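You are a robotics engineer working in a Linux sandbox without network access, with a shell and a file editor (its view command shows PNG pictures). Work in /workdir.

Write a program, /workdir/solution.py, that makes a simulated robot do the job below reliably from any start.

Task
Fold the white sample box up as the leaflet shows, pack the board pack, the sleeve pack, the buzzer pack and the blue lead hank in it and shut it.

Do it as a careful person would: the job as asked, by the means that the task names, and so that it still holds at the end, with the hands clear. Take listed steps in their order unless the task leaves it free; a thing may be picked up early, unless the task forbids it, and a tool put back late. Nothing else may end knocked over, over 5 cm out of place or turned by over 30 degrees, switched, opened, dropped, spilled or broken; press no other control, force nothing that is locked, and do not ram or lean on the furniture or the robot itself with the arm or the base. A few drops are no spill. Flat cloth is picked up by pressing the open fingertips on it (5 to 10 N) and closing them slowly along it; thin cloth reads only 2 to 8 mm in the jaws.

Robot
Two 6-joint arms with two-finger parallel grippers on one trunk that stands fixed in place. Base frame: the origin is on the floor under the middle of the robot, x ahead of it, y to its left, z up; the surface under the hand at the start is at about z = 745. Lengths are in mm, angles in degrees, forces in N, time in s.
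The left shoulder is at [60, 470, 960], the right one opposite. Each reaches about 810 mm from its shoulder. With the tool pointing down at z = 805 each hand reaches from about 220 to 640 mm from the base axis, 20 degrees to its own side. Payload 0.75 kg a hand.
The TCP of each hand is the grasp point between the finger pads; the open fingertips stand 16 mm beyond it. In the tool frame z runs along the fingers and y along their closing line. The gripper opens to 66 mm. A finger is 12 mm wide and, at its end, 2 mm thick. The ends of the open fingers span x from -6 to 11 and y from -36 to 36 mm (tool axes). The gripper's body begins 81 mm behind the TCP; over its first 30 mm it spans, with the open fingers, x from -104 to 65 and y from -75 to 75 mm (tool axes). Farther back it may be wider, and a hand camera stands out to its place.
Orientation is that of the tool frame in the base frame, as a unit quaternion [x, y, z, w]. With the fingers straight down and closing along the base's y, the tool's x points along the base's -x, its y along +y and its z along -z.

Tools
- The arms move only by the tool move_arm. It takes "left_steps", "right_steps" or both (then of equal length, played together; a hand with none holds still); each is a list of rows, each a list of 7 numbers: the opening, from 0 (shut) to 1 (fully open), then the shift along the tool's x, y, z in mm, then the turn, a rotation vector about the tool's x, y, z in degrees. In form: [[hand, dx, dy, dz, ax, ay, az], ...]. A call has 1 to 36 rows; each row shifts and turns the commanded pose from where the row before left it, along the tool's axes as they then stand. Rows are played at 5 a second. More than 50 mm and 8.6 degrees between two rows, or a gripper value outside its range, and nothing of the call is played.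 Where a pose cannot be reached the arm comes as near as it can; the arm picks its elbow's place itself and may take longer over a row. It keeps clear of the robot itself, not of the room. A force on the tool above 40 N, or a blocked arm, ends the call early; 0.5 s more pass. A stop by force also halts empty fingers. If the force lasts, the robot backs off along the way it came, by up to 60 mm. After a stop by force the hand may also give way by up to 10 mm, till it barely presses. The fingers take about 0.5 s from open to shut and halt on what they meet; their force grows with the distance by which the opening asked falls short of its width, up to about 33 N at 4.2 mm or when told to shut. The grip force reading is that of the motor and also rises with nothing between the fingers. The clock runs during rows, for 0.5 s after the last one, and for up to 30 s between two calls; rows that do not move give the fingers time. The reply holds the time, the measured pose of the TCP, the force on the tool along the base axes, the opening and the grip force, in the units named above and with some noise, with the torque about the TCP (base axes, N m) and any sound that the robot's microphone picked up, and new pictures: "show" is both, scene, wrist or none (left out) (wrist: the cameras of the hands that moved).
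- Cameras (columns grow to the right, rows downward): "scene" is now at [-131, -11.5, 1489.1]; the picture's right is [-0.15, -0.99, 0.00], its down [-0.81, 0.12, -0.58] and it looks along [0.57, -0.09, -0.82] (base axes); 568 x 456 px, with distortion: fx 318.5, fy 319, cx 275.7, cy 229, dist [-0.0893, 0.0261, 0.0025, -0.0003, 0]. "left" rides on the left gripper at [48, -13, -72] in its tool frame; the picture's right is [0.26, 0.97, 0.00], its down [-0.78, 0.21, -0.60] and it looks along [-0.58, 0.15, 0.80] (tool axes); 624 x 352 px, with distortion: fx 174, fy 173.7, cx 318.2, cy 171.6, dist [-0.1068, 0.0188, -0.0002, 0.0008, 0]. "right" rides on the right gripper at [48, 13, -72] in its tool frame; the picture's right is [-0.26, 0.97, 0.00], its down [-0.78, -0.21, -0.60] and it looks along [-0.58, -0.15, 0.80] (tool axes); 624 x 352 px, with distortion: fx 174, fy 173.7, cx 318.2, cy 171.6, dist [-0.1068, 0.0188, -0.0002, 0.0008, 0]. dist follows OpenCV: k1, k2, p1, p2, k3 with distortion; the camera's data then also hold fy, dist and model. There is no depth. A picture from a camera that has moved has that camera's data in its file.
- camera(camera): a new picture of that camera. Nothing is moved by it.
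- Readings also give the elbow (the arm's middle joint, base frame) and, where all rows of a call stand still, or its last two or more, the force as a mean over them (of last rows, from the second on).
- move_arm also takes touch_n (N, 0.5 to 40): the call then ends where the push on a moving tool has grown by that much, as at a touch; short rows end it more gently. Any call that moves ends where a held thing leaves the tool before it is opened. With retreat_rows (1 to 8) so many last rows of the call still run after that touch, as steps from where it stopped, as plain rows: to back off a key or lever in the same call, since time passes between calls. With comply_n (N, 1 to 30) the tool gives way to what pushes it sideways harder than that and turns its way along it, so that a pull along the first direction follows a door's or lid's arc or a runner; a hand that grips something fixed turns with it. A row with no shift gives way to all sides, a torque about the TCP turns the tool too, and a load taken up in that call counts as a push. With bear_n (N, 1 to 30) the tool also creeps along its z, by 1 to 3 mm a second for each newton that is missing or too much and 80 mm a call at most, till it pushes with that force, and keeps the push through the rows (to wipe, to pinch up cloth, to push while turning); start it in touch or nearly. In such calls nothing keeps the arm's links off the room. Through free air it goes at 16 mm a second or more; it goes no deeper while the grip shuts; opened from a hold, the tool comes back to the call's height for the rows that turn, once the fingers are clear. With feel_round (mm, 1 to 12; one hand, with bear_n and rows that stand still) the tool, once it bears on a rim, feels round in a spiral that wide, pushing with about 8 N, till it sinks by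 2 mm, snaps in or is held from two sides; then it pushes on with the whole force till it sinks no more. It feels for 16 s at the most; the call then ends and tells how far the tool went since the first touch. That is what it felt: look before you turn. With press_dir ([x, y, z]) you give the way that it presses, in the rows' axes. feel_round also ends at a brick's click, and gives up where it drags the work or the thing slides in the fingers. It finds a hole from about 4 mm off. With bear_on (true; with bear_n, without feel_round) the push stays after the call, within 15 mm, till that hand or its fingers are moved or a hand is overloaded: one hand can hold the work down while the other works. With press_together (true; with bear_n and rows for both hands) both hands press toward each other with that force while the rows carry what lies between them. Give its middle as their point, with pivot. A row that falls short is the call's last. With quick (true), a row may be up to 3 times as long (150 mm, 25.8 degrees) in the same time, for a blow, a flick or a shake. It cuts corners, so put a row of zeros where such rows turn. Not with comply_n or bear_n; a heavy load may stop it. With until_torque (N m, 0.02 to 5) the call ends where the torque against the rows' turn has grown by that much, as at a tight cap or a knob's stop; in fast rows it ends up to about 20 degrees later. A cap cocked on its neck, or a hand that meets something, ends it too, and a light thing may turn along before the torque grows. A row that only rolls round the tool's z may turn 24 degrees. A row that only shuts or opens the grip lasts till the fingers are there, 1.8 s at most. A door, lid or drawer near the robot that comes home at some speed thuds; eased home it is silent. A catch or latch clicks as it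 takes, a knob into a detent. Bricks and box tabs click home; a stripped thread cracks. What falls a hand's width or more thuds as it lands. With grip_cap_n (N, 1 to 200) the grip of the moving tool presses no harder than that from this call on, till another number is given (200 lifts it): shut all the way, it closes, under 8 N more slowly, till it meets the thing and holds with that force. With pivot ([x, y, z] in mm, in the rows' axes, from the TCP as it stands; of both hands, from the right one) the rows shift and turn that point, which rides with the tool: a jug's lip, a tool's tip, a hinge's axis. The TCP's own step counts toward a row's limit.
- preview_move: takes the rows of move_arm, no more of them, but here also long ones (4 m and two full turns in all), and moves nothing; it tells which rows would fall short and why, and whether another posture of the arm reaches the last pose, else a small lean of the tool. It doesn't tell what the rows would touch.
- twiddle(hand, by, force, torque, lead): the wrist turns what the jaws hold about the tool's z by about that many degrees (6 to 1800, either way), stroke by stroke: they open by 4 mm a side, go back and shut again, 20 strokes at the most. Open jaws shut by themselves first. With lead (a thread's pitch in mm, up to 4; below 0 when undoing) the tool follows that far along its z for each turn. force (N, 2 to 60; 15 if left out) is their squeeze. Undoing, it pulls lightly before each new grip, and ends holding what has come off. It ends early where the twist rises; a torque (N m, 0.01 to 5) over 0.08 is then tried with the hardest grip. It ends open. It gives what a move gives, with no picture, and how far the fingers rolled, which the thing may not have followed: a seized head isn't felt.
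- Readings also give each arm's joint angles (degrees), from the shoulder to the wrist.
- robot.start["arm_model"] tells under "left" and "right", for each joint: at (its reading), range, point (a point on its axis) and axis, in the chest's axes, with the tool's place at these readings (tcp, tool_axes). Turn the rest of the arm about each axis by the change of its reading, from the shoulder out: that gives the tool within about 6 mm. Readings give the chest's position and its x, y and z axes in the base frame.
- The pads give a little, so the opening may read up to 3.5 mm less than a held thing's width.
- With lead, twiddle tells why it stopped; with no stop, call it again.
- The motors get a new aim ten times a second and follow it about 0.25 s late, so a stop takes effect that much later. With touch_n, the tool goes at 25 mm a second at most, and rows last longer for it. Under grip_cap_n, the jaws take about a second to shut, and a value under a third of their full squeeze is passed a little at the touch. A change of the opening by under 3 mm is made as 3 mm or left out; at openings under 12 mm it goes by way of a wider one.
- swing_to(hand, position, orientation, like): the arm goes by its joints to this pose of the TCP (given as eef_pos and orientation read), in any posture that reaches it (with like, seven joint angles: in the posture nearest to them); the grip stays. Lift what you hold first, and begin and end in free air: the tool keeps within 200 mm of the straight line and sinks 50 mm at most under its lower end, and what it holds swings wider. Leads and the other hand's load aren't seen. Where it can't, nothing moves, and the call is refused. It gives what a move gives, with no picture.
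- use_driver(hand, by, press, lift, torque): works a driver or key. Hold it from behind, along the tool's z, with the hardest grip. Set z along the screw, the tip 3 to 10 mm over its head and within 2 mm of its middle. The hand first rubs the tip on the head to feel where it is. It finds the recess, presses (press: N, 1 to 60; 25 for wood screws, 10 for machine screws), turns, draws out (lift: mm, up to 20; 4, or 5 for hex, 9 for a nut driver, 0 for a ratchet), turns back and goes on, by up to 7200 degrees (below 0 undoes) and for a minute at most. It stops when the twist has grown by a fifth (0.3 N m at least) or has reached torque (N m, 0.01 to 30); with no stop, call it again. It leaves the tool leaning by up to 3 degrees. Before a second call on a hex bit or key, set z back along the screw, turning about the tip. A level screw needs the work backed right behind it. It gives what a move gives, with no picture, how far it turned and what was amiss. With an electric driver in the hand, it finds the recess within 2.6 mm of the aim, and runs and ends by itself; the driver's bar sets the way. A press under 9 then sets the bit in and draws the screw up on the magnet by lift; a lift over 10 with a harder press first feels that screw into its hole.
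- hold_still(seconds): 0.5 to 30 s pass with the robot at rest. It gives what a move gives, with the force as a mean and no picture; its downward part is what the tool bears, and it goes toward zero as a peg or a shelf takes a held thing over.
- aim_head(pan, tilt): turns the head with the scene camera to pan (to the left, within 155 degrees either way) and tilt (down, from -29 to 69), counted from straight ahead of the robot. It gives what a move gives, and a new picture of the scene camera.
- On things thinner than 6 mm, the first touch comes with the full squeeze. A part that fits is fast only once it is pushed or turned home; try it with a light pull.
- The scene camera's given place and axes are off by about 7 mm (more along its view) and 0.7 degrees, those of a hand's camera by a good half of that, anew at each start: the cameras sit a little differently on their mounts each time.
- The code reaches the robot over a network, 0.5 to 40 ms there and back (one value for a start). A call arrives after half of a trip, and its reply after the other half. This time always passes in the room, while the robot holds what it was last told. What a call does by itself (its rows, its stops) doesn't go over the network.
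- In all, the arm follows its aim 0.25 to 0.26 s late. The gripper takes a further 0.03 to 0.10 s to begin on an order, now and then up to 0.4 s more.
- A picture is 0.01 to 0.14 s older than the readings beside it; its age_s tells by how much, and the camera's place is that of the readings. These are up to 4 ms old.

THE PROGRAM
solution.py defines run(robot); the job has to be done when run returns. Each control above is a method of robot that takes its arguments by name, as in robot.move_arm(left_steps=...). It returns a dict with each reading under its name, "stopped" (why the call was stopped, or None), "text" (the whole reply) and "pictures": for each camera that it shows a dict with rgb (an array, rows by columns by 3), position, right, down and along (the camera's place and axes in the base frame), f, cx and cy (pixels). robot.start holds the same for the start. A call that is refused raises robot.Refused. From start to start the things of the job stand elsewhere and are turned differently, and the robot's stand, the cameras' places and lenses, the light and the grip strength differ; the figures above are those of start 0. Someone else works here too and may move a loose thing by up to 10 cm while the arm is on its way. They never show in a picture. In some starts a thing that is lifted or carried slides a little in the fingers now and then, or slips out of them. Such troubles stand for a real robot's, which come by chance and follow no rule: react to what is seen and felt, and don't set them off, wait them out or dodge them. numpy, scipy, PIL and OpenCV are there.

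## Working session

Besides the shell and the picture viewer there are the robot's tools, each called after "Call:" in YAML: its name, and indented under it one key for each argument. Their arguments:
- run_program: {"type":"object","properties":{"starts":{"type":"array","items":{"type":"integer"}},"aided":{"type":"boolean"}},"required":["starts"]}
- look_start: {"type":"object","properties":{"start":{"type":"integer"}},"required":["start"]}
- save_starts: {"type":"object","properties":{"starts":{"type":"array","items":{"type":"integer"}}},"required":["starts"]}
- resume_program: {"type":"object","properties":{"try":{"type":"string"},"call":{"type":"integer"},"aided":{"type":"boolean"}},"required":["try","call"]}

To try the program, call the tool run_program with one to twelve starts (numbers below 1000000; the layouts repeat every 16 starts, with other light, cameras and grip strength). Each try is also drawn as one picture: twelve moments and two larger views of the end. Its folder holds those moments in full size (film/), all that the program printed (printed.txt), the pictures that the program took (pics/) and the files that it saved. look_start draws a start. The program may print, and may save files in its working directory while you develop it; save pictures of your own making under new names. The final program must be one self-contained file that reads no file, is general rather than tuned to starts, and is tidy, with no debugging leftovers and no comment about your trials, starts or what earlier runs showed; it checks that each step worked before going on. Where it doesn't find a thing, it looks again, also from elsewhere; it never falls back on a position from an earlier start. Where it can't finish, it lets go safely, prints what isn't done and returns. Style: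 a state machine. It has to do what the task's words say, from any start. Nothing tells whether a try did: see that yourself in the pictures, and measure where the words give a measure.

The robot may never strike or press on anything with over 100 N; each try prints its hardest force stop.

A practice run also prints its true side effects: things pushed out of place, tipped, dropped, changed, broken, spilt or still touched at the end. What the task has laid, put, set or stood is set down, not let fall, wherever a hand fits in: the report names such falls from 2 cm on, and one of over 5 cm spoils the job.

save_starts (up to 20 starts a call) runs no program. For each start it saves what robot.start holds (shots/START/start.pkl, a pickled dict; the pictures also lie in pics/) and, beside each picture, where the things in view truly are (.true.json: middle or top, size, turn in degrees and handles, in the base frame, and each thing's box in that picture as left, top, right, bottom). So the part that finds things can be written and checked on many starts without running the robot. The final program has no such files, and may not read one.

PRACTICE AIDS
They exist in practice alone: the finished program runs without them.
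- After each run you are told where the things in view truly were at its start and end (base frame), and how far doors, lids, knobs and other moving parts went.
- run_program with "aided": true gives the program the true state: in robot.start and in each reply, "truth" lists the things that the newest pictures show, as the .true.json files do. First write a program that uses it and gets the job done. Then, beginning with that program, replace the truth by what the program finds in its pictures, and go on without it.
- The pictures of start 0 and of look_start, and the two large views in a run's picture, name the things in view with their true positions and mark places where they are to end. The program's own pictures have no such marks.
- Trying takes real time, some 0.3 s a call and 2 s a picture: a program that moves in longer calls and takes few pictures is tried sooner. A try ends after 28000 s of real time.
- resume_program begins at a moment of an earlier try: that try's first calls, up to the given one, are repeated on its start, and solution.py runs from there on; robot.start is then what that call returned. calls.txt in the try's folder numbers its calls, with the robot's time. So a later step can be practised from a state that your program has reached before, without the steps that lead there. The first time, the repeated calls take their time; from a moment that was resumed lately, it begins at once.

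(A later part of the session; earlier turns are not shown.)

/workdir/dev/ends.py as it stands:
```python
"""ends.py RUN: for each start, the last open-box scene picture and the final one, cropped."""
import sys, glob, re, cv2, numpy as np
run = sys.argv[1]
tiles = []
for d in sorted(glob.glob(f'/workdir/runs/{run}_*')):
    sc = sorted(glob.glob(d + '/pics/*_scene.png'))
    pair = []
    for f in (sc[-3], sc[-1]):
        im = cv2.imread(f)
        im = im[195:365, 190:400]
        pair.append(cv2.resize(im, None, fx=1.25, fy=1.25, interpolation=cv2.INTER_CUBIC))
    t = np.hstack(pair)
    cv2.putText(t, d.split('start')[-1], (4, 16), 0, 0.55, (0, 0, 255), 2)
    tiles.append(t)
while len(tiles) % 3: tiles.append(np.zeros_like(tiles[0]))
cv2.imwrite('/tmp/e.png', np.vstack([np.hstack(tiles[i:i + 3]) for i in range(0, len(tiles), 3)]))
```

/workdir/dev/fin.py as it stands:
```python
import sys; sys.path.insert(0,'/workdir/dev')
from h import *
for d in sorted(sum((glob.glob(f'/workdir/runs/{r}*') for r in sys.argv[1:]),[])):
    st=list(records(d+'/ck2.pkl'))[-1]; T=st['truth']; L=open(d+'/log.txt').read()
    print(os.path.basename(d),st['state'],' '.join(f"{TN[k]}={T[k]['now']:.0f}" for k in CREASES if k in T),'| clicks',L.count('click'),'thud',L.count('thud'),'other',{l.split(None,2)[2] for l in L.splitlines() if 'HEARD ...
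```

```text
truly, at the start (base frame, mm): white sample box middle [397.0, 111.0, 746.0], turned 10.0 degrees; board pack middle [413.0, -224.0, 755.0], turned -66.0 degrees; white sample box inside top [397.0, 113.0, 748.0], turned 10.0 degrees; sleeve pack middle [294.0, -170.0, 754.0], turned -55.0 degrees; buzzer pack middle [607.0, -234.0, 754.0], turned 81.0 degrees; blue lead hank middle [438.0, -137.0, 755.0], turned 149.0 degrees; white sample box left side middle [287.0, 91.0, 746.0], turned to -0.0 degrees (shut 90.0, open 0.0); white sample box left front ear middle [306.0, -13.0, 746.0], turned to -0.0 degrees (shut 90.0, open 0.0); white sample box front wall middle [416.0, 8.0, 746.0], turned to -0.0 degrees (shut 90.0, open 0.0); white sample box wall top middle [421.0, -21.0, 746.0], turned to -0.0 degrees (shut 90.0, open 0.0); white sample box left back ear middle [268.0, 193.0, 746.0], turned to 0.0 degrees (shut 90.0, open 0.0); white sample box inner wall middle [426.0, -49.0, 746.0], turned to -0.0 degrees (shut 90.0, open 0.0); white sample box back wall middle [378.0, 214.0, 746.0], turned to -0.0 degrees (shut 90.0, open 0.0); white sample box right side middle [507.0, 131.0, 746.0], turned to -0.0 degrees (shut 90.0, open 0.0); white sample box right front ear middle [526.0, 28.0, 746.0], turned to -0.0 degrees (shut 90.0, open 0.0); white sample box left lid wing middle [260.0, 297.0, 746.0], turned to 0.0 degrees (shut 90.0, open 0.0)
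truly, at the end (base frame, mm): white sample box middle [375.0, -23.0, 746.0], turned 0.0 degrees; board pack middle [410.0, 7.0, 758.0], turned -2.0 degrees; white sample box inside top [375.0, -21.0, 748.0], turned 0.0 degrees; sleeve pack middle [342.0, 5.0, 757.0], turned 0.0 degrees; blue lead hank middle [346.0, -49.0, 758.0], turned 179.0 degrees; white sample box wall top middle [374.0, -99.0, 797.0], turned to 91.0 degrees (shut 90.0, open 0.0); white sample box left front ear middle [317.0, -99.0, 772.0], turned to 89.6 degrees (shut 90.0, open 0.0); white sample box front wall middle [374.0, -102.0, 772.0], turned to 89.4 degrees (shut 90.0, open 0.0); white sample box inner wall middle [374.0, -95.0, 772.0], turned to 88.2 degrees (shut 90.0, open 0.0); white sample box left back ear middle [317.0, 53.0, 772.0], turned to 89.5 degrees (shut 90.0, open 0.0); white sample box back wall middle [375.0, 57.0, 772.0], turned to 88.0 degrees (shut 90.0, open 0.0)
truly, parts that move: white sample box left side turns from 90 (shut) to 0 (open) degrees: -0 at the start, -0 to 150.6 on the way, 89.5 at the end; white sample box left front ear turns from 90 (shut) to 0 (open) degrees: -0 at the start, -37.7 to 141.8 on the way, 89.6 at the end; white sample box front wall turns from 90 (shut) to 0 (open) degrees: -0 at the start, -3.2 to 90.1 on the way, 89.4 at the end; white sample box wall top turns from 90 (shut) to 0 (open) degrees: -0 at the start, -0.2 to 91.2 on the way, 91 at the end; white sample box left back ear turns from 90 (shut) to 0 (open) degrees: 0 at the start, -38.2 to 145.5 on the way, 89.5 at the end; white sample box inner wall turns from 90 (shut) to 0 (open) degrees: -0 at the start, -0 to 112.4 on the way, 88.2 at the end; white sample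 box back wall turns from 90 (shut) to 0 (open) degrees: -0 at the start, -0.6 to 90.5 on the way, 88 at the end; white sample box right side turns from 90 (shut) to 0 (open) degrees: -0 at the start, -0 to 152.5 on the way, 89.8 at the end

start 830010: the program ran to its end; ended at 885 s after 350 calls; force stops 0; side effects: none; picture: runs/110_start830010/film.png
truly, at the start (base frame, mm): white sample box middle [417.0, 162.0, 746.0], turned 22.0 degrees; board pack middle [594.0, -79.0, 755.0], turned -6.0 degrees; white sample box inside top [417.0, 164.0, 748.0], turned 22.0 degrees; sleeve pack middle [418.0, -106.0, 754.0], turned -114.0 degrees; buzzer pack middle [575.0, -7.0, 754.0], turned 1.0 degrees; blue lead hank middle [501.0, -101.0, 755.0], turned -120.0 degrees; white sample box back wall middle [378.0, 259.0, 746.0], turned to -0.0 degrees (shut 90.0, open 0.0); white sample box left side middle [313.0, 120.0, 746.0], turned to 0.0 degrees (shut 90.0, open 0.0); white sample box left back ear middle [274.0, 217.0, 746.0], turned to 0.0 degrees (shut 90.0, open 0.0); white sample box front wall middle [457.0, 65.0, 746.0], turned to -0.0 degrees (shut 90.0, open 0.0); white sample box right side middle [521.0, 205.0, 746.0], turned to -0.0 degrees (shut 90.0, open 0.0); white sample box right back ear middle [482.0, 301.0, 746.0], turned to 0.0 degrees (shut 90.0, open 0.0); white sample box lid middle [340.0, 352.0, 746.0], turned to -0.0 degrees (shut 90.0, open 0.0); white sample box left front ear middle [353.0, 23.0, 746.0], turned to -0.0 degrees (shut 90.0, open 0.0); white sample box left lid wing middle [245.0, 316.0, 746.0], turned to 0.0 degrees (shut 90.0, open 0.0); white sample box wall top middle [468.0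, 39.0, 746.0], turned to -0.0 degrees (shut 90.0, open 0.0)
truly, at the end (base frame, mm): white sample box middle [374.0, -15.0, 746.0], turned 0.0 degrees; board pack middle [409.0, 15.0, 758.0], turned 1.0 degrees; white sample box inside top [374.0, -14.0, 748.0], turned 0.0 degrees; sleeve pack middle [339.0, 14.0, 757.0], turned -179.0 degrees; buzzer pack middle [413.0, -42.0, 757.0], turned 0.0 degrees; blue lead hank middle [342.0, -42.0, 758.0], turned -179.0 degrees; white sample box wall top middle [374.0, -91.0, 797.0], turned to 91.8 degrees (shut 90.0, open 0.0); white sample box left front ear middle [317.0, -91.0, 772.0], turned to 89.6 degrees (shut 90.0, open 0.0); white sample box front wall middle [374.0, -95.0, 772.0], turned to 89.4 degrees (shut 90.0, open 0.0); white sample box inner wall middle [374.0, -88.0, 772.0], turned to 87.4 degrees (shut 90.0, open 0.0); white sample box left back ear middle [317.0, 61.0, 772.0], turned to 89.5 degrees (shut 90.0, open 0.0); white sample box back wall middle [375.0, 65.0, 772.0], turned to 87.6 degrees (shut 90.0, open 0.0)
truly, parts that move: white sample box back wall turns from 90 (shut) to 0 (open) degrees: -0 at the start, -1.1 to 90.5 on the way, 87.6 at the end; white sample box left side turns from 90 (shut) to 0 (open) degrees: 0 at the start, 0 to 156.1 on the way, 89.8 at the end; white sample box left back ear turns from 90 (shut) to 0 (open) degrees: 0 at the start, -59.2 to 144.9 on the way, 89.5 at the end; white sample box front wall turns from 90 (shut) to 0 (open) degrees: -0 at the start, -2.6 to 90.4 on the way, 89.4 at the end; white sample box right side turns from 90 (shut) to 0 (open) degrees: -0 at the start, -0 to 152.6 on the way, 90.1 at the end; white sample box right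 back ear turns from 90 (shut) to 0 (open) degrees: 0 at the start, -51.1 to 146.9 on the way, 89.5 at the end; white sample box lid turns from 90 (shut) to 0 (open) degrees: -0 at the start, -0.7 to 94.1 on the way, 94.1 at the end; white sample box left front ear turns from 90 (shut) to 0 (open) degrees: -0 at the start, -58.9 to 143.6 on the way, 89.6 at the end

start 840014: the program ran to its end; ended at 888 s after 350 calls; force stops 0; side effects: none; picture: runs/110_start840014/film.png
truly, at the start (base frame, mm): white sample box middle [408.0, 213.0, 746.0], turned 19.0 degrees; board pack middle [346.0, -65.0, 755.0], turned 40.0 degrees; white sample box inside top [407.0, 214.0, 748.0], turned 19.0 degrees; sleeve pack middle [315.0, -219.0, 754.0], turned 60.0 degrees; buzzer pack middle [470.0, -30.0, 754.0], turned -132.0 degrees; blue lead hank middle [409.0, -230.0, 755.0], turned -105.0 degrees; white sample box left front ear middle [336.0, 77.0, 746.0], turned to -0.0 degrees (shut 90.0, open 0.0); white sample box left side middle [301.0, 176.0, 746.0], turned to -0.0 degrees (shut 90.0, open 0.0); white sample box inner wall middle [460.0, 59.0, 746.0], turned to -0.0 degrees (shut 90.0, open 0.0); white sample box wall top middle [451.0, 86.0, 746.0], turned to -0.0 degrees (shut 90.0, open 0.0); white sample box front wall middle [441.0, 113.0, 746.0], turned to -0.0 degrees (shut 90.0, open 0.0); white sample box left back ear middle [268.0, 275.0, 746.0], turned to 0.0 degrees (shut 90.0, open 0.0); white sample box back wall middle [374.0, 312.0, 746.0], turned to -0.0 degrees (shut 90.0, open 0.0); white sample box right front ear middle [548.0, 149.0, 746.0], turned to -0.0 degrees (shut 90.0, open 0.0); white sample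 box right side middle [514.0, 249.0, 746.0], turned to -0.0 degrees (shut 90.0, open 0.0); white sample box left lid wing middle [244.0, 376.0, 746.0], turned to 0.0 degrees (shut 90.0, open 0.0)
truly, at the end (base frame, mm): white sample box middle [375.0, -23.0, 746.0], turned 0.0 degrees; board pack middle [406.0, 10.0, 758.0], turned 0.0 degrees; white sample box inside top [375.0, -21.0, 748.0], turned 0.0 degrees; sleeve pack middle [337.0, 8.0, 757.0], turned 1.0 degrees; buzzer pack middle [412.0, -48.0, 757.0], turned 179.0 degrees; blue lead hank middle [343.0, -46.0, 758.0], turned 179.0 degrees; white sample box wall top middle [374.0, -99.0, 797.0], turned to 90.6 degrees (shut 90.0, open 0.0); white sample box left front ear middle [317.0, -99.0, 772.0], turned to 89.6 degrees (shut 90.0, open 0.0); white sample box front wall middle [374.0, -102.0, 772.0], turned to 89.4 degrees (shut 90.0, open 0.0); white sample box inner wall middle [374.0, -95.0, 772.0], turned to 88.6 degrees (shut 90.0, open 0.0); white sample box left back ear middle [317.0, 53.0, 772.0], turned to 89.6 degrees (shut 90.0, open 0.0); white sample box back wall middle [375.0, 56.0, 772.0], turned to 90.0 degrees (shut 90.0, open 0.0); leaflet middle [674.0, 287.0, 878.0], turned -81.0 degrees; white sample box right back ear middle [433.0, 53.0, 772.0], turned to 89.6 degrees (shut 90.0, open 0.0); white sample box left side middle [288.0, -23.0, 772.0], turned to 89.4 degrees (shut 90.0, open 0.0)
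truly, parts that move: white sample box left front ear turns from 90 (shut) to 0 (open) degrees: -0 at the start, -50.2 to 143.5 on the way, 89.6 at the end; white sample box left side turns from 90 (shut) to 0 (open) degrees: -0 at the start, -0 to 152.2 on the way, 89.4 at the end; white sample box inner wall turns from 90 (shut) to 0 (open) degrees: -0 at the start, -0 to 112 on the way, 88.6 at the end; white sample box wall top turns from 90 (shut) to 0 (open) degrees: -0 at the start, -0.2 to 91.1 on the way, 90.6 at the end; white sample box front wall turns from 90 (shut) to 0 (open) degrees: -0 at the start, -2.5 to 90.5 on the way, 89.4 at the end; white sample box left back ear turns from 90 (shut) to 0 (open) degrees: 0 at the start, -50.1 to 143.4 on the way, 89.6 at the end; white sample box back wall turns from 90 (shut) to 0 (open) degrees: -0 at the start, -1 to 90.5 on the way, 90 at the end; white sample box right front ear turns from 90 (shut) to 0 (open) degrees: -0 at the start, -45.2 to 147.7 on the way, 89.6 at the end
clear: a move ended early: stopped in row 6 (right hand): the held thing left the tool; the commanded pose is now the measured one
```

```bash
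cd /workdir && cmp solution.py dev/built_ctx15a.py && echo same; wc -l solution.py; python3 dev/ends.py 110; python3 dev/fin.py 110
```

```text
same
1855 solution.pyTraceback (most recent call last):
  File "/workdir/dev/fin.py", line 4, in <module>
    st=list(records(d+'/ck2.pkl'))[-1]; T=st['truth']; L=open(d+'/log.txt').read()
       ~~~~^^^^^^^^^^^^^^^^^^^^^^^
  File "/workdir/dev/h.py", line 51, in records
    with open(path,'rb') as fh:
         ~~~~^^^^^^^^^^^
FileNotFoundError: [Errno 2] No such file or directory: '/workdir/runs/110_start730000/ck2.pkl'
```

View /tmp/e.png

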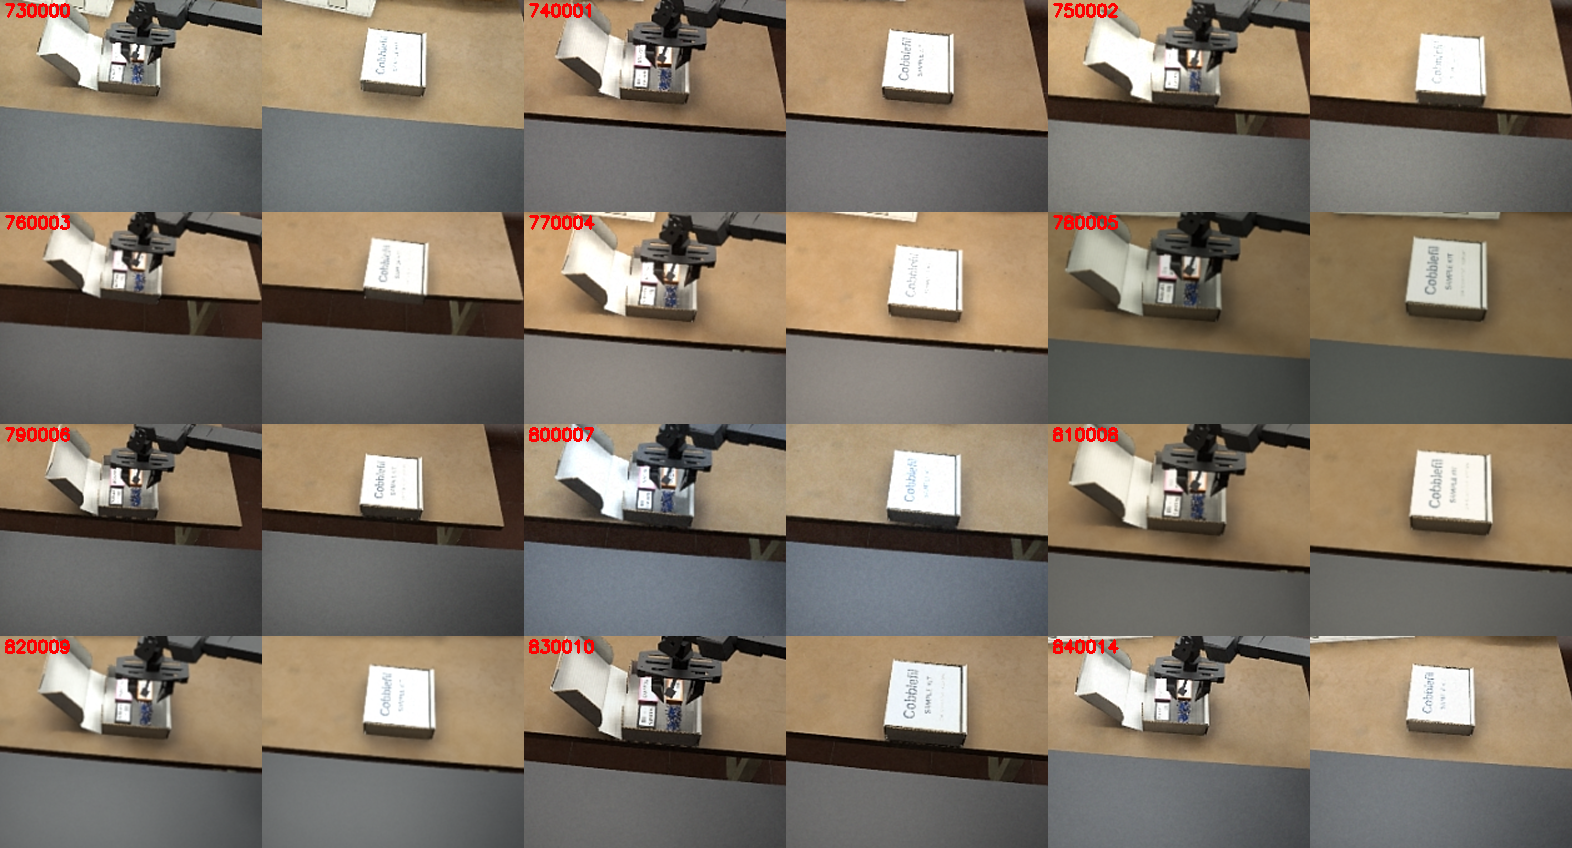

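```bash
cd /workdir && ls runs | tail -30; cat dev/ends.py; ls runs/110_start730000; ls -la /tmp/e.png
```

```text
099_start710014
100_start710014
101_start710014
102_start710014
103_start710014
104_start710014
105_start710014
106_start710014
107_start710014
108_start710014
109_start161
109_start203
109_start215
109_start30000
109_start41201
109_start680010
109_start710014
109_start97208
110_start730000
110_start740001
110_start750002
110_start760003
110_start770004
110_start780005
110_start790006
110_start800007
110_start810008
110_start820009
110_start830010
110_start840014
"""ends.py RUN: for each start, the last open-box scene picture and the final one, cropped."""
import sys, glob, re, cv2, numpy as np
run = sys.argv[1]
tiles = []
for d in sorted(glob.glob(f'/workdir/runs/{run}_*')):
    sc = sorted(glob.glob(d + '/pics/*_scene.png'))
    pair = []
    for f in (sc[-3], sc[-1]):
        im = cv2.imread(f)
        im = im[195:365, 190:400]
        pair.append(cv2.resize(im, None, fx=1.25, fy=1.25, interpolation=cv2.INTER_CUBIC))
    t = np.hstack(pair)
    cv2.putText(t, d.split('start')[-1], (4, 16), 0, 0.55, (0, 0, 255), 2)
    tiles.append(t)
while len(tiles) % 3: tiles.append(np.zeros_like(tiles[0]))
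cv2.imwrite('/tmp/e.png', np.vstack([np.hstack(tiles[i:i + 3]) for i in range(0, len(tiles), 3)]))
calls.txt
film
film.png
pics
printed.txt
solution.py
-rw-r--r-- 1 agent agent 1671554 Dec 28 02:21 /tmp/e.png
```

```bash
cd /workdir && cat runs/110_start760003/printed.txt; ls runs/110_start760003/film; sed -n 1,330p solution.py
```

```text
00_0s.png
01_52s.png
02_95s.png
03_124s.png
04_200s.png
05_376s.png
06_535s.png
07_606s.png
08_631s.png
09_673s.png
10_736s.png
11_813s.png
"""Fold the sample box as its leaflet shows, pack the four packs in it and shut it.

The job is a state machine (class Job). The box is modelled as hinged panels, whose outline is fitted to the
pictures; the same fit calibrates the arms and cameras at the start.
"""
import contextlib
import copy
from collections import Counter, namedtuple

import numpy as np
import cv2
from scipy.ndimage import map_coordinates
from scipy.spatial.transform import Rotation

rad, deg, norm = np.radians, np.degrees, np.linalg.norm
TABLE = 745.0


class Trouble(Exception):
    """A step did not come off."""


# ---------------------------------------------------------------- geometry

def V(*a):
    return np.array(a, float)


EX, EY, EZ = np.eye(3)


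def unit(v):
    return np.asarray(v, float) / norm(v)


def turn(v):
    """Rotation matrix of a rotation vector."""
    return cv2.Rodrigues(np.asarray(v, float))[0]


def rotvec(R):
    return Rotation.from_matrix(R).as_rotvec()


def ry(a):
    c, s = np.cos(a), np.sin(a)
    return np.array([[c, 0, s], [0, 1, 0], [-s, 0, c]])


def rz(a):
    c, s = np.cos(a), np.sin(a)
    return np.array([[c, -s, 0], [s, c, 0], [0, 0, 1]])


def wrap(a):
    return (a + np.pi) % (2 * np.pi) - np.pi


def tool(z, x=None, y=None):
    """Tool axes with the fingers along z and the x or y axis as near as may be to the one given."""
    z = unit(z)
    x = unit(np.cross(y, z)) if x is None else unit(V(*x) - z * (z @ x))
    return np.c_[x, np.cross(z, x), z]


DOWN = tool(-EZ, x=-EX)

# ---------------------------------------------------------------- arm kinematics

SIDE = {'left': 1, 'right': -1}
UPPER, CRANK, FORE, HAND = np.hypot(300, 60), np.arctan2(60, 300), 300.0, 199.7
LOW = rad([-173, -102, 6, -172, -103, -172])
HIGH = rad([173, 68, 170, 172, 124, 172])


def shoulder(hand):
    return V(60, 470 * SIDE[hand], 960)


def chain(hand, q):
    """TCP, tool axes, and a point and the direction of each joint's axis."""
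    s, o = SIDE[hand], shoulder(hand)
    R0 = rz(-s * q[0])
    elbow = o + (R0 @ ry(q[1] + CRANK))[:, 2] * UPPER
    R1 = R0 @ ry(q[1] + q[2])
    wrist = elbow + R1[:, 2] * FORE
    R2 = R1 @ rz(-s * q[3])
    R = R2 @ ry(q[4]) @ rz(-s * q[5])
    points = np.array([o, o, elbow, wrist, wrist, wrist])
    axes = np.array([-s * EZ, R0[:, 1], R0[:, 1], -s * R1[:, 2], R2[:, 1], -s * R[:, 2]])
    return wrist + R[:, 2] * HAND, R, points, axes


def forward(hand, q):
    return chain(hand, q)[:2]


def inverse(hand, p, R, near=None):
    """The joint angles for a pose (nearest to `near`, else with the wrist bent down), or None if it is too far off."""
    s = SIDE[hand]
    w = p - R[:, 2] * HAND - shoulder(hand)
    r = np.hypot(w[0], w[1])
    d = np.hypot(r, w[2])
    if not 50 < d < UPPER + FORE - 0.5:
        return None
    az, slope = np.arctan2(w[1], w[0]), np.arctan2(r, w[2])
    q1 = slope - np.arccos((UPPER ** 2 + d * d - FORE ** 2) / (2 * UPPER * d)) - CRANK
    q2 = slope + np.arccos((FORE ** 2 + d * d - UPPER ** 2) / (2 * FORE * d)) - q1
    M = (rz(az) @ ry(q1 + q2)).T @ R
    q4 = np.arccos(np.clip(M[2, 2], -1, 1))
    q3, q5 = np.arctan2(M[1, 2], M[0, 2]), np.arctan2(M[2, 1], -M[2, 0])
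    both = [V(-s * az, q1, q2, wrap(-s * q3 + k * np.pi), (1 - 2 * k) * q4, wrap(-s * q5 + k * np.pi))
            for k in (0, 1)]
    return both[0] if near is None else min(both, key=lambda q: np.abs(q - near).sum())


def read_joints(reply, hand):
    q = rad(np.delete(np.array(reply[hand + '_joint angles'], float), 2))
    R = Rotation.from_quat(reply[hand + '_orientation']).as_matrix()
    finer = inverse(hand, V(*reply[hand + '_eef_pos']), R, q)
    return finer if finer is not None and np.abs(finer - q).max() < rad(0.3) else q


# ---------------------------------------------------------------- the box

CARD = 3.0


def both_halves(half):
    half = np.array(half, float)
    return np.r_[half, half[::-1] * [-1, 1]]


def make_panels():
    """name: (parent, point of the crease, its axis, outline), on the flat blank.

    The blank's origin is the middle of its floor, its x points to the right side, its y to the lid.
    """
    panels = {
        'floor': (None, None, None, both_halves([(86.5, -79), (86.5, 79)])),
        'front': ('floor', (0, -79), -EX, both_halves([(86.7, -130.2), (86.7, -79)])),
        'top': ('front', (0, -130.2), -EX, both_halves([(84.2, -136.9), (84.2, -130.2)])),
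        'inner': ('top', (0, -136.9), -EX, both_halves(
            [(30, -187.5), (31, -190.5), (64, -190.5), (65, -187.5), (81.5, -187.5), (84.2, -136.9)])),
        'back': ('floor', (0, 79), EX, both_halves([(86.7, 79), (86.7, 130.2)])),
        'lid': ('back', (0, 130.2), EX, both_halves([(82, 130.2), (82, 278.2)])),
        'flap': ('lid', (0, 278.2), EX, both_halves([(77, 278.2), (66, 320.4)])),
    }
    side = np.array([(86.5, -75.8), (138, -75.8), (138, 75.8), (86.5, 75.8)])
    wing = np.array([(82, 136.3), (91, 138.3), (99, 143.4), (107, 152), (116, 165.5), (125, 183), (125, 254.8),
                     (82, 271.5)])
    for s, name in ((1, 'right'), (-1, 'left')):
        panels[name + ' side'] = ('floor', (86.5 * s, 0), -s * EY, (side * [s, 1])[::s])
        for e, end, far in ((1, 'back', 134.3), (-1, 'front', 136.6)):
            ear = np.array([(90, 75.8), (136, 75.8), (136, far - 20.3), (126, far), (90, far)])
            panels[f'{name} {end} ear'] = (name + ' side', (0, 75.8 * e), e * EX, (ear * [s, e])[::s * e])
        panels[name + ' wing'] = ('lid', (82 * s, 0), -s * EY, (wing * [s, 1])[::s])
    return panels


PANELS = make_panels()
NUMBER = {name: k for k, name in enumerate(PANELS)}
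CREASES = list(PANELS)[1:]


def outline_points(step=4.0):
    """Points along all panels' outlines: panel number, place, and the way the outline runs there."""
    rows = []
    for k, panel in enumerate(PANELS.values()):
        for a, b in zip(panel[3], np.roll(panel[3], -1, 0)):
            n = max(1, int(norm(b - a) / step))
            rows += [(k, *(a + (b - a) * (i + 0.5) / n), *unit(b - a), norm(b - a)) for i in range(n)]
    rows = np.array(rows)
    zero = np.zeros(len(rows))
    return rows[:, 0].astype(int), np.c_[rows[:, 1:3], zero], np.c_[rows[:, 3:5], zero], rows[:, 5] > 6


def blank_map():
    """The flat blank in cells of half a millimetre, each with its panel's number or -1."""
    cells = np.full((1100, 600), -1, np.int16)
    for k, panel in enumerate(PANELS.values()):
        cv2.fillPoly(cells, [np.round(2 * (panel[3] + BLANK_ORIGIN)).astype(np.int32)], k)
    return cells


RIM_PANEL, RIM, RIM_WAY, RIM_LONG = outline_points()
BLANK_ORIGIN = V(150, 200)
BLANK = blank_map()


def panel_frames(place, angles):
    """For each panel the R and t that take its middle plane from the flat blank into the base frame."""
    R, t = [turn(V(place[4], place[5], 0)) @ rz(place[2])], [V(place[0], place[1], TABLE + CARD / 2 + place[3])]
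    for name, angle in zip(CREASES, angles):
        parent, point, axis, _ = PANELS[name]
        k, Q, c = NUMBER[parent], turn(axis * angle), V(*point, 0)
        R.append(R[k] @ Q)
        t.append(t[k] + R[k] @ (c - Q @ c))
    return np.array(R), np.array(t)


def first_hit(R, t, eye, rays):
    """The number of the panel that each ray from an eye meets first, or -1."""
    start, way = np.einsum('kj,kji->ki', eye - t, R)[:, None], rays @ R
    depth = (np.sign(start[..., 2]) * CARD / 2 - start[..., 2]) / (way[..., 2] + 1e-12)
    cell = 2 * (start[..., :2] + depth[..., None] * way[..., :2] + BLANK_ORIGIN)
    u, v = np.moveaxis(np.round(cell.clip(0, (599, 1099))).astype(int), -1, 0)
    hit = (BLANK[v, u] == np.arange(len(R))[:, None]) & (depth > 0)
    return np.where(hit.any(0), np.where(hit, depth, np.inf).argmin(0), -1)


# ---------------------------------------------------------------- pictures

def grid(low, high, cell, height=0.0):
    xs, ys = np.arange(low[0], high[0], cell), np.arange(low[1], high[1], cell)
    return np.stack(np.meshgrid(xs, ys, [TABLE + height], indexing='ij'), -1)[:, :, 0]


def cast(eye, points, height=0.0):
    """Where the lines from an eye through points meet a level plane."""
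    d = points - eye
    return (eye + d * (TABLE + height - eye[2]) / np.minimum(d[:, 2:], -10))[:, :2]


class View:
    """A picture, with the camera's pose as the robot reads it. Colours are relative to the table's."""

    def __init__(self, name, picture, q=None):
        self.name, self.q = name, q
        self.rgb = np.asarray(picture['rgb'])
        self.height, self.width = self.rgb.shape[:2]
        self.place = V(*picture['position'])
        u, _, vt = np.linalg.svd(np.c_[picture['right'], picture['down'], picture['along']])
        self.axes = u @ vt
        self.focal = V(picture['f'], picture.get('fy', picture['f']))
        self.centre = V(picture['cx'], picture['cy'])
        self.dist = V(*picture.get('dist', np.zeros(5)))
        self.image = cv2.GaussianBlur(self.rgb.astype(np.float32), (0, 0), 0.7)
        c = self.sample((self.place, self.axes), grid((280, -300), (560, 560), 8)).reshape(-1, 3)
        brown = c[(tint(c) < -0.22) & (c[:, 1] > 50)]
        self.image /= np.median(brown, 0) if len(brown) > 30 else V(160, 130, 95)

    def project(self, pose, points):
        c = (points - pose[0]) @ pose[1]
        z = np.maximum(c[..., 2], 0.3 * np.hypot(c[..., 0], c[..., 1]) + 1e-6)
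        x, y = c[..., 0] / z, c[..., 1] / z
        k1, k2, p1, p2, k3 = self.dist
        r2 = x * x + y * y
        g = 1 + r2 * (k1 + r2 * (k2 + r2 * k3))
        u = x * g + 2 * p1 * x * y + p2 * (r2 + 2 * x * x)
        v = y * g + p1 * (r2 + 2 * y * y) + 2 * p2 * x * y
        return np.stack([u, v], -1) * self.focal + self.centre

    def sees(self, pose, points):
        uv, d = self.project(pose, points), points - pose[0]
        return ((uv > 3).all(-1) & (uv < [self.width - 4, self.height - 4]).all(-1)
                & (d @ pose[1][:, 2] > 0.42 * norm(d, axis=-1)))

    def colours(self, uv):
        return np.stack([map_coordinates(self.image[..., k], [uv[..., 1], uv[..., 0]], order=1, mode='nearest')
                         for k in range(3)], -1)

    def sample(self, pose, points):
        """The colours at points in space; black where they are out of view."""
        return self.colours(self.project(pose, points)) * self.sees(pose, points)[..., None]


def ramp(value, start, full):
    return np.clip((value - start) / (full - start), 0, 1).astype(np.float32)


def tint(c):
    return np.log((c[..., 2] + 0.05) / (c[..., 0] + 0.05))


def whiteness(c):
    return c[..., 2] - 0.8 * c[..., 0]


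def is_table(c):
    return (np.abs(tint(c)) < 0.18) & (c[..., 1] > 0.45) & (c[..., 0] < 1.18 * c[..., 1])


def is_card(c):
    return (tint(c) > 0.2) & (c[..., 1] > 0.9)


def correlate(image, kernel):
    return cv2.filter2D(image, -1, kernel.astype(np.float32), borderType=cv2.BORDER_CONSTANT)


# ---------------------------------------------------------------- what is known of arms, cameras and box

CAMERAS = 'scene', 'left', 'right'

# The table's near and right edges; the foot and the right end of the leaflet that stands at its back.
Table = namedtuple('Table', 'near right foot end')

# A normal points from light to dark, and is a pixel long or a millimetre, whichever is more.
Contour = namedtuple('Contour', 'pick face uv normal shade')


class Fit(namedtuple('Fit', 'x cov good bad')):
    """A belief after a view, and how many points of the box's outline bear it out or belie it."""

    @property
    def merit(self):
        return self.good - 1.5 * self.bad

    @property
    def sound(self):
        return self.good >= 30 and self.bad < 0.3 * self.good


class Belief:
    """A Gaussian over the joints' reading errors, the cameras' mounts, the box's place and its creases.

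    It is refined by fitting the box's outline to pictures.
    """

    def __init__(self):
        spreads = {'box': [30, 30, rad(10), 0.3, 1e-4, 1e-4], 'creases': [1e-4] * len(CREASES),
                   'scene mount': [6] * 3 + [rad(0.7)] * 3}
        for hand in SIDE:
            spreads[hand + ' joints'] = rad([1, 0.6, 0.6, 3, 1.5, 2])
            spreads[hand + ' mount'] = [3.5] * 3 + [rad(0.35)] * 3
        for camera in CAMERAS:
            spreads[camera + ' glare'] = [0.3]
            spreads[camera + ' jitter'] = V(0.4, 0.4, 0.4, *rad([0.1] * 3))
        self.at, n = {}, 0
```

View /workdir/runs/110_start760003/film.png

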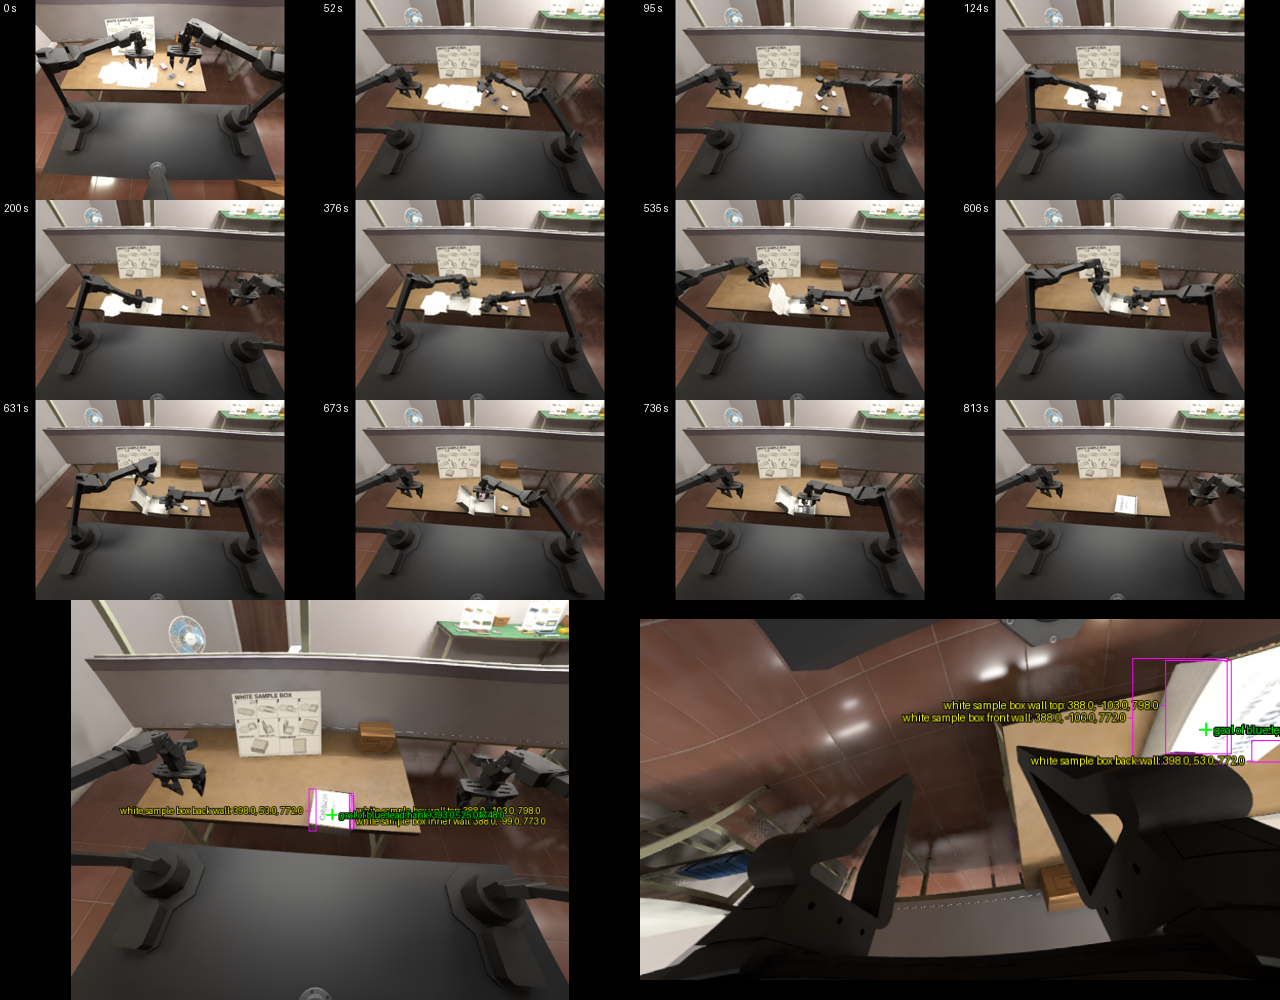

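Call:
run_program:
  starts: [850011,860012,870013,880015,890011,900012,910013,920015,930014,940002,950004,960003]

```text
start 850011: the program ran to its end; ended at 866 s after 340 calls; force stops 1, the hardest at 40 N; side effects: none; picture: runs/111_start850011/film.png
truly, at the start (base frame, mm): white sample box middle [311.0, 161.0, 746.0], turned -6.0 degrees; board pack middle [300.0, -140.0, 755.0], turned -152.0 degrees; white sample box inside top [311.0, 163.0, 748.0], turned -6.0 degrees; sleeve pack middle [296.0, -253.0, 754.0], turned -88.0 degrees; buzzer pack middle [500.0, -18.0, 754.0], turned 178.0 degrees; blue lead hank middle [473.0, -139.0, 755.0], turned -177.0 degrees; white sample box inner wall middle [294.0, 0.0, 746.0], turned to -0.0 degrees (shut 90.0, open 0.0); white sample box front wall middle [300.0, 57.0, 746.0], turned to -0.0 degrees (shut 90.0, open 0.0); white sample box right side middle [422.0, 149.0, 746.0], turned to -0.0 degrees (shut 90.0, open 0.0); white sample box wall top middle [297.0, 28.0, 746.0], turned to -0.0 degrees (shut 90.0, open 0.0); white sample box back wall middle [322.0, 265.0, 746.0], turned to -0.0 degrees (shut 90.0, open 0.0); white sample box left side middle [199.0, 173.0, 746.0], turned to -0.0 degrees (shut 90.0, open 0.0); white sample box right front ear middle [411.0, 45.0, 746.0], turned to -0.0 degrees (shut 90.0, open 0.0); white sample box right back ear middle [433.0, 253.0, 746.0], turned to 0.0 degrees (shut 90.0, open 0.0); white sample box left front ear middle [188.0, 68.0, 746.0], turned to -0.0 degrees (shut 90.0, open 0.0); white sample box left back ear middle [211.0, 277.0, 746.0], turned to 0.0 degrees (shut 90.0, open 0.0)
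truly, at the end (base frame, mm): white sample box middle [372.0, -27.0, 746.0], turned -2.0 degrees; board pack middle [406.0, 3.0, 758.0], turned 178.0 degrees; white sample box inside top [372.0, -25.0, 748.0], turned -2.0 degrees; sleeve pack middle [336.0, 3.0, 757.0], turned -2.0 degrees; buzzer pack middle [410.0, -54.0, 757.0], turned 178.0 degrees; blue lead hank middle [338.0, -50.0, 758.0], turned 178.0 degrees; white sample box wall top middle [370.0, -103.0, 798.0], turned to 89.3 degrees (shut 90.0, open 0.0); white sample box left front ear middle [312.0, -101.0, 772.0], turned to 89.6 degrees (shut 90.0, open 0.0); white sample box front wall middle [369.0, -106.0, 772.0], turned to 89.4 degrees (shut 90.0, open 0.0); white sample box inner wall middle [370.0, -99.0, 772.0], turned to 89.9 degrees (shut 90.0, open 0.0); white sample box left back ear middle [317.0, 51.0, 772.0], turned to 89.5 degrees (shut 90.0, open 0.0); white sample box back wall middle [375.0, 53.0, 772.0], turned to 87.7 degrees (shut 90.0, open 0.0)
truly, parts that move: white sample box inner wall turns from 90 (shut) to 0 (open) degrees: -0 at the start, -0.1 to 110.9 on the way, 89.9 at the end; white sample box front wall turns from 90 (shut) to 0 (open) degrees: -0 at the start, -4.4 to 90.5 on the way, 89.4 at the end; white sample box right side turns from 90 (shut) to 0 (open) degrees: -0 at the start, -0 to 149.9 on the way, 90.1 at the end; white sample box wall top turns from 90 (shut) to 0 (open) degrees: -0 at the start, -0.2 to 90.1 on the way, 89.3 at the end; white sample box back wall turns from 90 (shut) to 0 (open) degrees: -0 at the start, -1 to 90.5 on the way, 87.7 at the end; white sample box left side turns from 90 (shut) to 0 (open) degrees: -0 at the start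, -0 to 154.5 on the way, 89.7 at the end; white sample box right front ear turns from 90 (shut) to 0 (open) degrees: -0 at the start, -41.5 to 147.6 on the way, 89.6 at the end; white sample box right back ear turns from 90 (shut) to 0 (open) degrees: 0 at the start, -41.4 to 147.4 on the way, 89.5 at the end
sides: a move ended early: stopped in row 15 (left hand): the force on the tool passed its limit at 40 N (the readings are from after the stop); the commanded pose is now the measured one

start 860012: the program ran to its end; ended at 882 s after 350 calls; force stops 3, the hardest at 42 N; side effects: none; picture: runs/111_start860012/film.png
truly, at the start (base frame, mm): white sample box middle [400.0, 238.0, 746.0], turned -30.0 degrees; board pack middle [374.0, -273.0, 755.0], turned -55.0 degrees; white sample box inside top [401.0, 239.0, 748.0], turned -30.0 degrees; sleeve pack middle [303.0, -136.0, 754.0], turned 107.0 degrees; buzzer pack middle [630.0, -167.0, 754.0], turned 74.0 degrees; blue lead hank middle [383.0, -21.0, 755.0], turned 103.0 degrees; white sample box front wall middle [347.0, 147.0, 746.0], turned to -0.0 degrees (shut 90.0, open 0.0); white sample box wall top middle [332.0, 122.0, 746.0], turned to -0.0 degrees (shut 90.0, open 0.0); white sample box inner wall middle [318.0, 98.0, 746.0], turned to -0.0 degrees (shut 90.0, open 0.0); white sample box right front ear middle [444.0, 90.0, 746.0], turned to -0.0 degrees (shut 90.0, open 0.0); white sample box right side middle [497.0, 181.0, 746.0], turned to 0.0 degrees (shut 90.0, open 0.0); white sample box left front ear middle [250.0, 204.0, 746.0], turned to -0.0 degrees (shut 90.0, open 0.0); white sample box left side middle [303.0, 294.0, 746.0], turned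 to -0.0 degrees (shut 90.0, open 0.0); white sample box back wall middle [453.0, 328.0, 746.0], turned to -0.0 degrees (shut 90.0, open 0.0); white sample box right back ear middle [550.0, 271.0, 746.0], turned to 0.0 degrees (shut 90.0, open 0.0); white sample box left back ear middle [356.0, 384.0, 746.0], turned to 0.0 degrees (shut 90.0, open 0.0)
truly, at the end (base frame, mm): white sample box middle [376.0, -24.0, 746.0], turned -1.0 degrees; board pack middle [413.0, 8.0, 758.0], turned -2.0 degrees; white sample box inside top [376.0, -22.0, 748.0], turned -1.0 degrees; sleeve pack middle [346.0, 4.0, 757.0], turned 179.0 degrees; buzzer pack middle [414.0, -46.0, 757.0], turned -2.0 degrees; blue lead hank middle [345.0, -49.0, 758.0], turned 179.0 degrees; white sample box wall top middle [374.0, -100.0, 798.0], turned to 89.2 degrees (shut 90.0, open 0.0); white sample box left front ear middle [317.0, -98.0, 772.0], turned to 89.6 degrees (shut 90.0, open 0.0); white sample box front wall middle [374.0, -103.0, 772.0], turned to 89.4 degrees (shut 90.0, open 0.0); white sample box inner wall middle [374.0, -96.0, 772.0], turned to 90.0 degrees (shut 90.0, open 0.0); white sample box left back ear middle [320.0, 53.0, 772.0], turned to 89.5 degrees (shut 90.0, open 0.0); white sample box back wall middle [378.0, 56.0, 772.0], turned to 87.7 degrees (shut 90.0, open 0.0)
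truly, parts that move: white sample box front wall turns from 90 (shut) to 0 (open) degrees: -0 at the start, -4.4 to 90.4 on the way, 89.4 at the end; white sample box wall top turns from 90 (shut) to 0 (open) degrees: -0 at the start, -0.2 to 89.6 on the way, 89.2 at the end; white sample box inner wall turns from 90 (shut) to 0 (open) degrees: -0 at the start, -0.1 to 113.5 on the way, 90 at the end; white sample box right front ear turns from 90 (shut) to 0 (open) degrees: -0 at the start, -39.8 to 148.2 on the way, 89.6 at the end; white sample box right side turns from 90 (shut) to 0 (open) degrees: 0 at the start, 0 to 149.4 on the way, 89.9 at the end; white sample box left front ear turns from 90 (shut) to 0 (open) degrees: -0 at the start, -49.7 to 140.5 on the way, 89.6 at the end; white sample box left side turns from 90 (shut) to 0 (open) degrees: -0 at the start, -0 to 152.1 on the way, 89.9 at the end; white sample box back wall turns from 90 (shut) to 0 (open) degrees: -0 at the start, -1.2 to 90.5 on the way, 87.7 at the end
sides: a move ended early: stopped in row 8 (left hand): the force on the tool passed its limit at 40 N (the readings are from after the stop); the commanded pose is now the measured one
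sides: a move ended early: stopped in row 9 (left hand): the force on the tool passed its limit at 42 N (the readings are from after the stop); the commanded pose is now the measured one
sides: a move ended early: stopped in row 7 (left hand): the force on the tool passed its limit at 40 N (the readings are from after the stop); the commanded pose is now the measured one

start 870013: the program ran to its end; ended at 908 s after 362 calls; force stops 0; side effects: none; picture: runs/111_start870013/film.png
truly, at the start (base frame, mm): white sample box middle [486.0, 340.0, 746.0], turned 13.0 degrees; board pack middle [460.0, -228.0, 755.0], turned 62.0 degrees; white sample box inside top [486.0, 341.0, 748.0], turned 13.0 degrees; sleeve pack middle [437.0, 85.0, 754.0], turned 168.0 degrees; buzzer pack middle [609.0, -79.0, 754.0], turned 88.0 degrees; blue lead hank middle [470.0, -88.0, 755.0], turned -127.0 degrees; white sample box left side middle [377.0, 314.0, 746.0], turned to 0.0 degrees (shut 90.0, open 0.0); white sample box left front ear middle [401.0, 212.0, 746.0], turned to -0.0 degrees (shut 90.0, open 0.0); white sample box front wall middle [510.0, 238.0, 746.0], turned to -0.0 degrees (shut 90.0, open 0.0); white sample box wall top middle [517.0, 210.0, 746.0], turned to -0.0 degrees (shut 90.0, open 0.0); white sample box left back ear middle [353.0, 416.0, 746.0], turned to 0.0 degrees (shut 90.0, open 0.0); white sample box inner wall middle [523.0, 182.0, 746.0], turned to -0.0 degrees (shut 90.0, open 0.0); white sample box back wall middle [462.0, 442.0, 746.0], turned to -0.0 degrees (shut 90.0, open 0.0); white sample box right side middle [595.0, 366.0, 746.0], turned to -0.0 degrees (shut 90.0, open 0.0); white sample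 box right front ear middle [619.0, 263.0, 746.0], turned to -0.0 degrees (shut 90.0, open 0.0); white sample box right back ear middle [571.0, 467.0, 746.0], turned to 0.0 degrees (shut 90.0, open 0.0)
truly, at the end (base frame, mm): white sample box middle [413.0, -105.0, 746.0], turned 0.0 degrees; board pack middle [442.0, -69.0, 758.0], turned 0.0 degrees; white sample box inside top [413.0, -103.0, 748.0], turned 0.0 degrees; sleeve pack middle [375.0, -73.0, 757.0], turned 179.0 degrees; buzzer pack middle [451.0, -129.0, 757.0], turned 0.0 degrees; blue lead hank middle [379.0, -128.0, 758.0], turned -180.0 degrees; white sample box left front ear middle [355.0, -181.0, 772.0], turned to 89.6 degrees (shut 90.0, open 0.0); white sample box wall top middle [412.0, -181.0, 797.0], turned to 90.7 degrees (shut 90.0, open 0.0); white sample box front wall middle [412.0, -184.0, 772.0], turned to 89.4 degrees (shut 90.0, open 0.0); white sample box inner wall middle [412.0, -177.0, 772.0], turned to 88.5 degrees (shut 90.0, open 0.0); white sample box left side middle [326.0, -105.0, 772.0], turned to 90.2 degrees (shut 90.0, open 0.0); white sample box right side middle [499.0, -105.0, 772.0], turned to 89.9 degrees (shut 90.0, open 0.0); white sample box lid flap middle [413.0, 2.0, 939.0], turned to 66.3 degrees (shut 90.0, open 0.0); white sample box lid middle [413.0, 16.0, 856.0], turned to 42.2 degrees (shut 90.0, open 0.0); white sample box left lid wing middle [332.0, -3.0, 860.0], turned to 91.7 degrees (shut 90.0, open 0.0)
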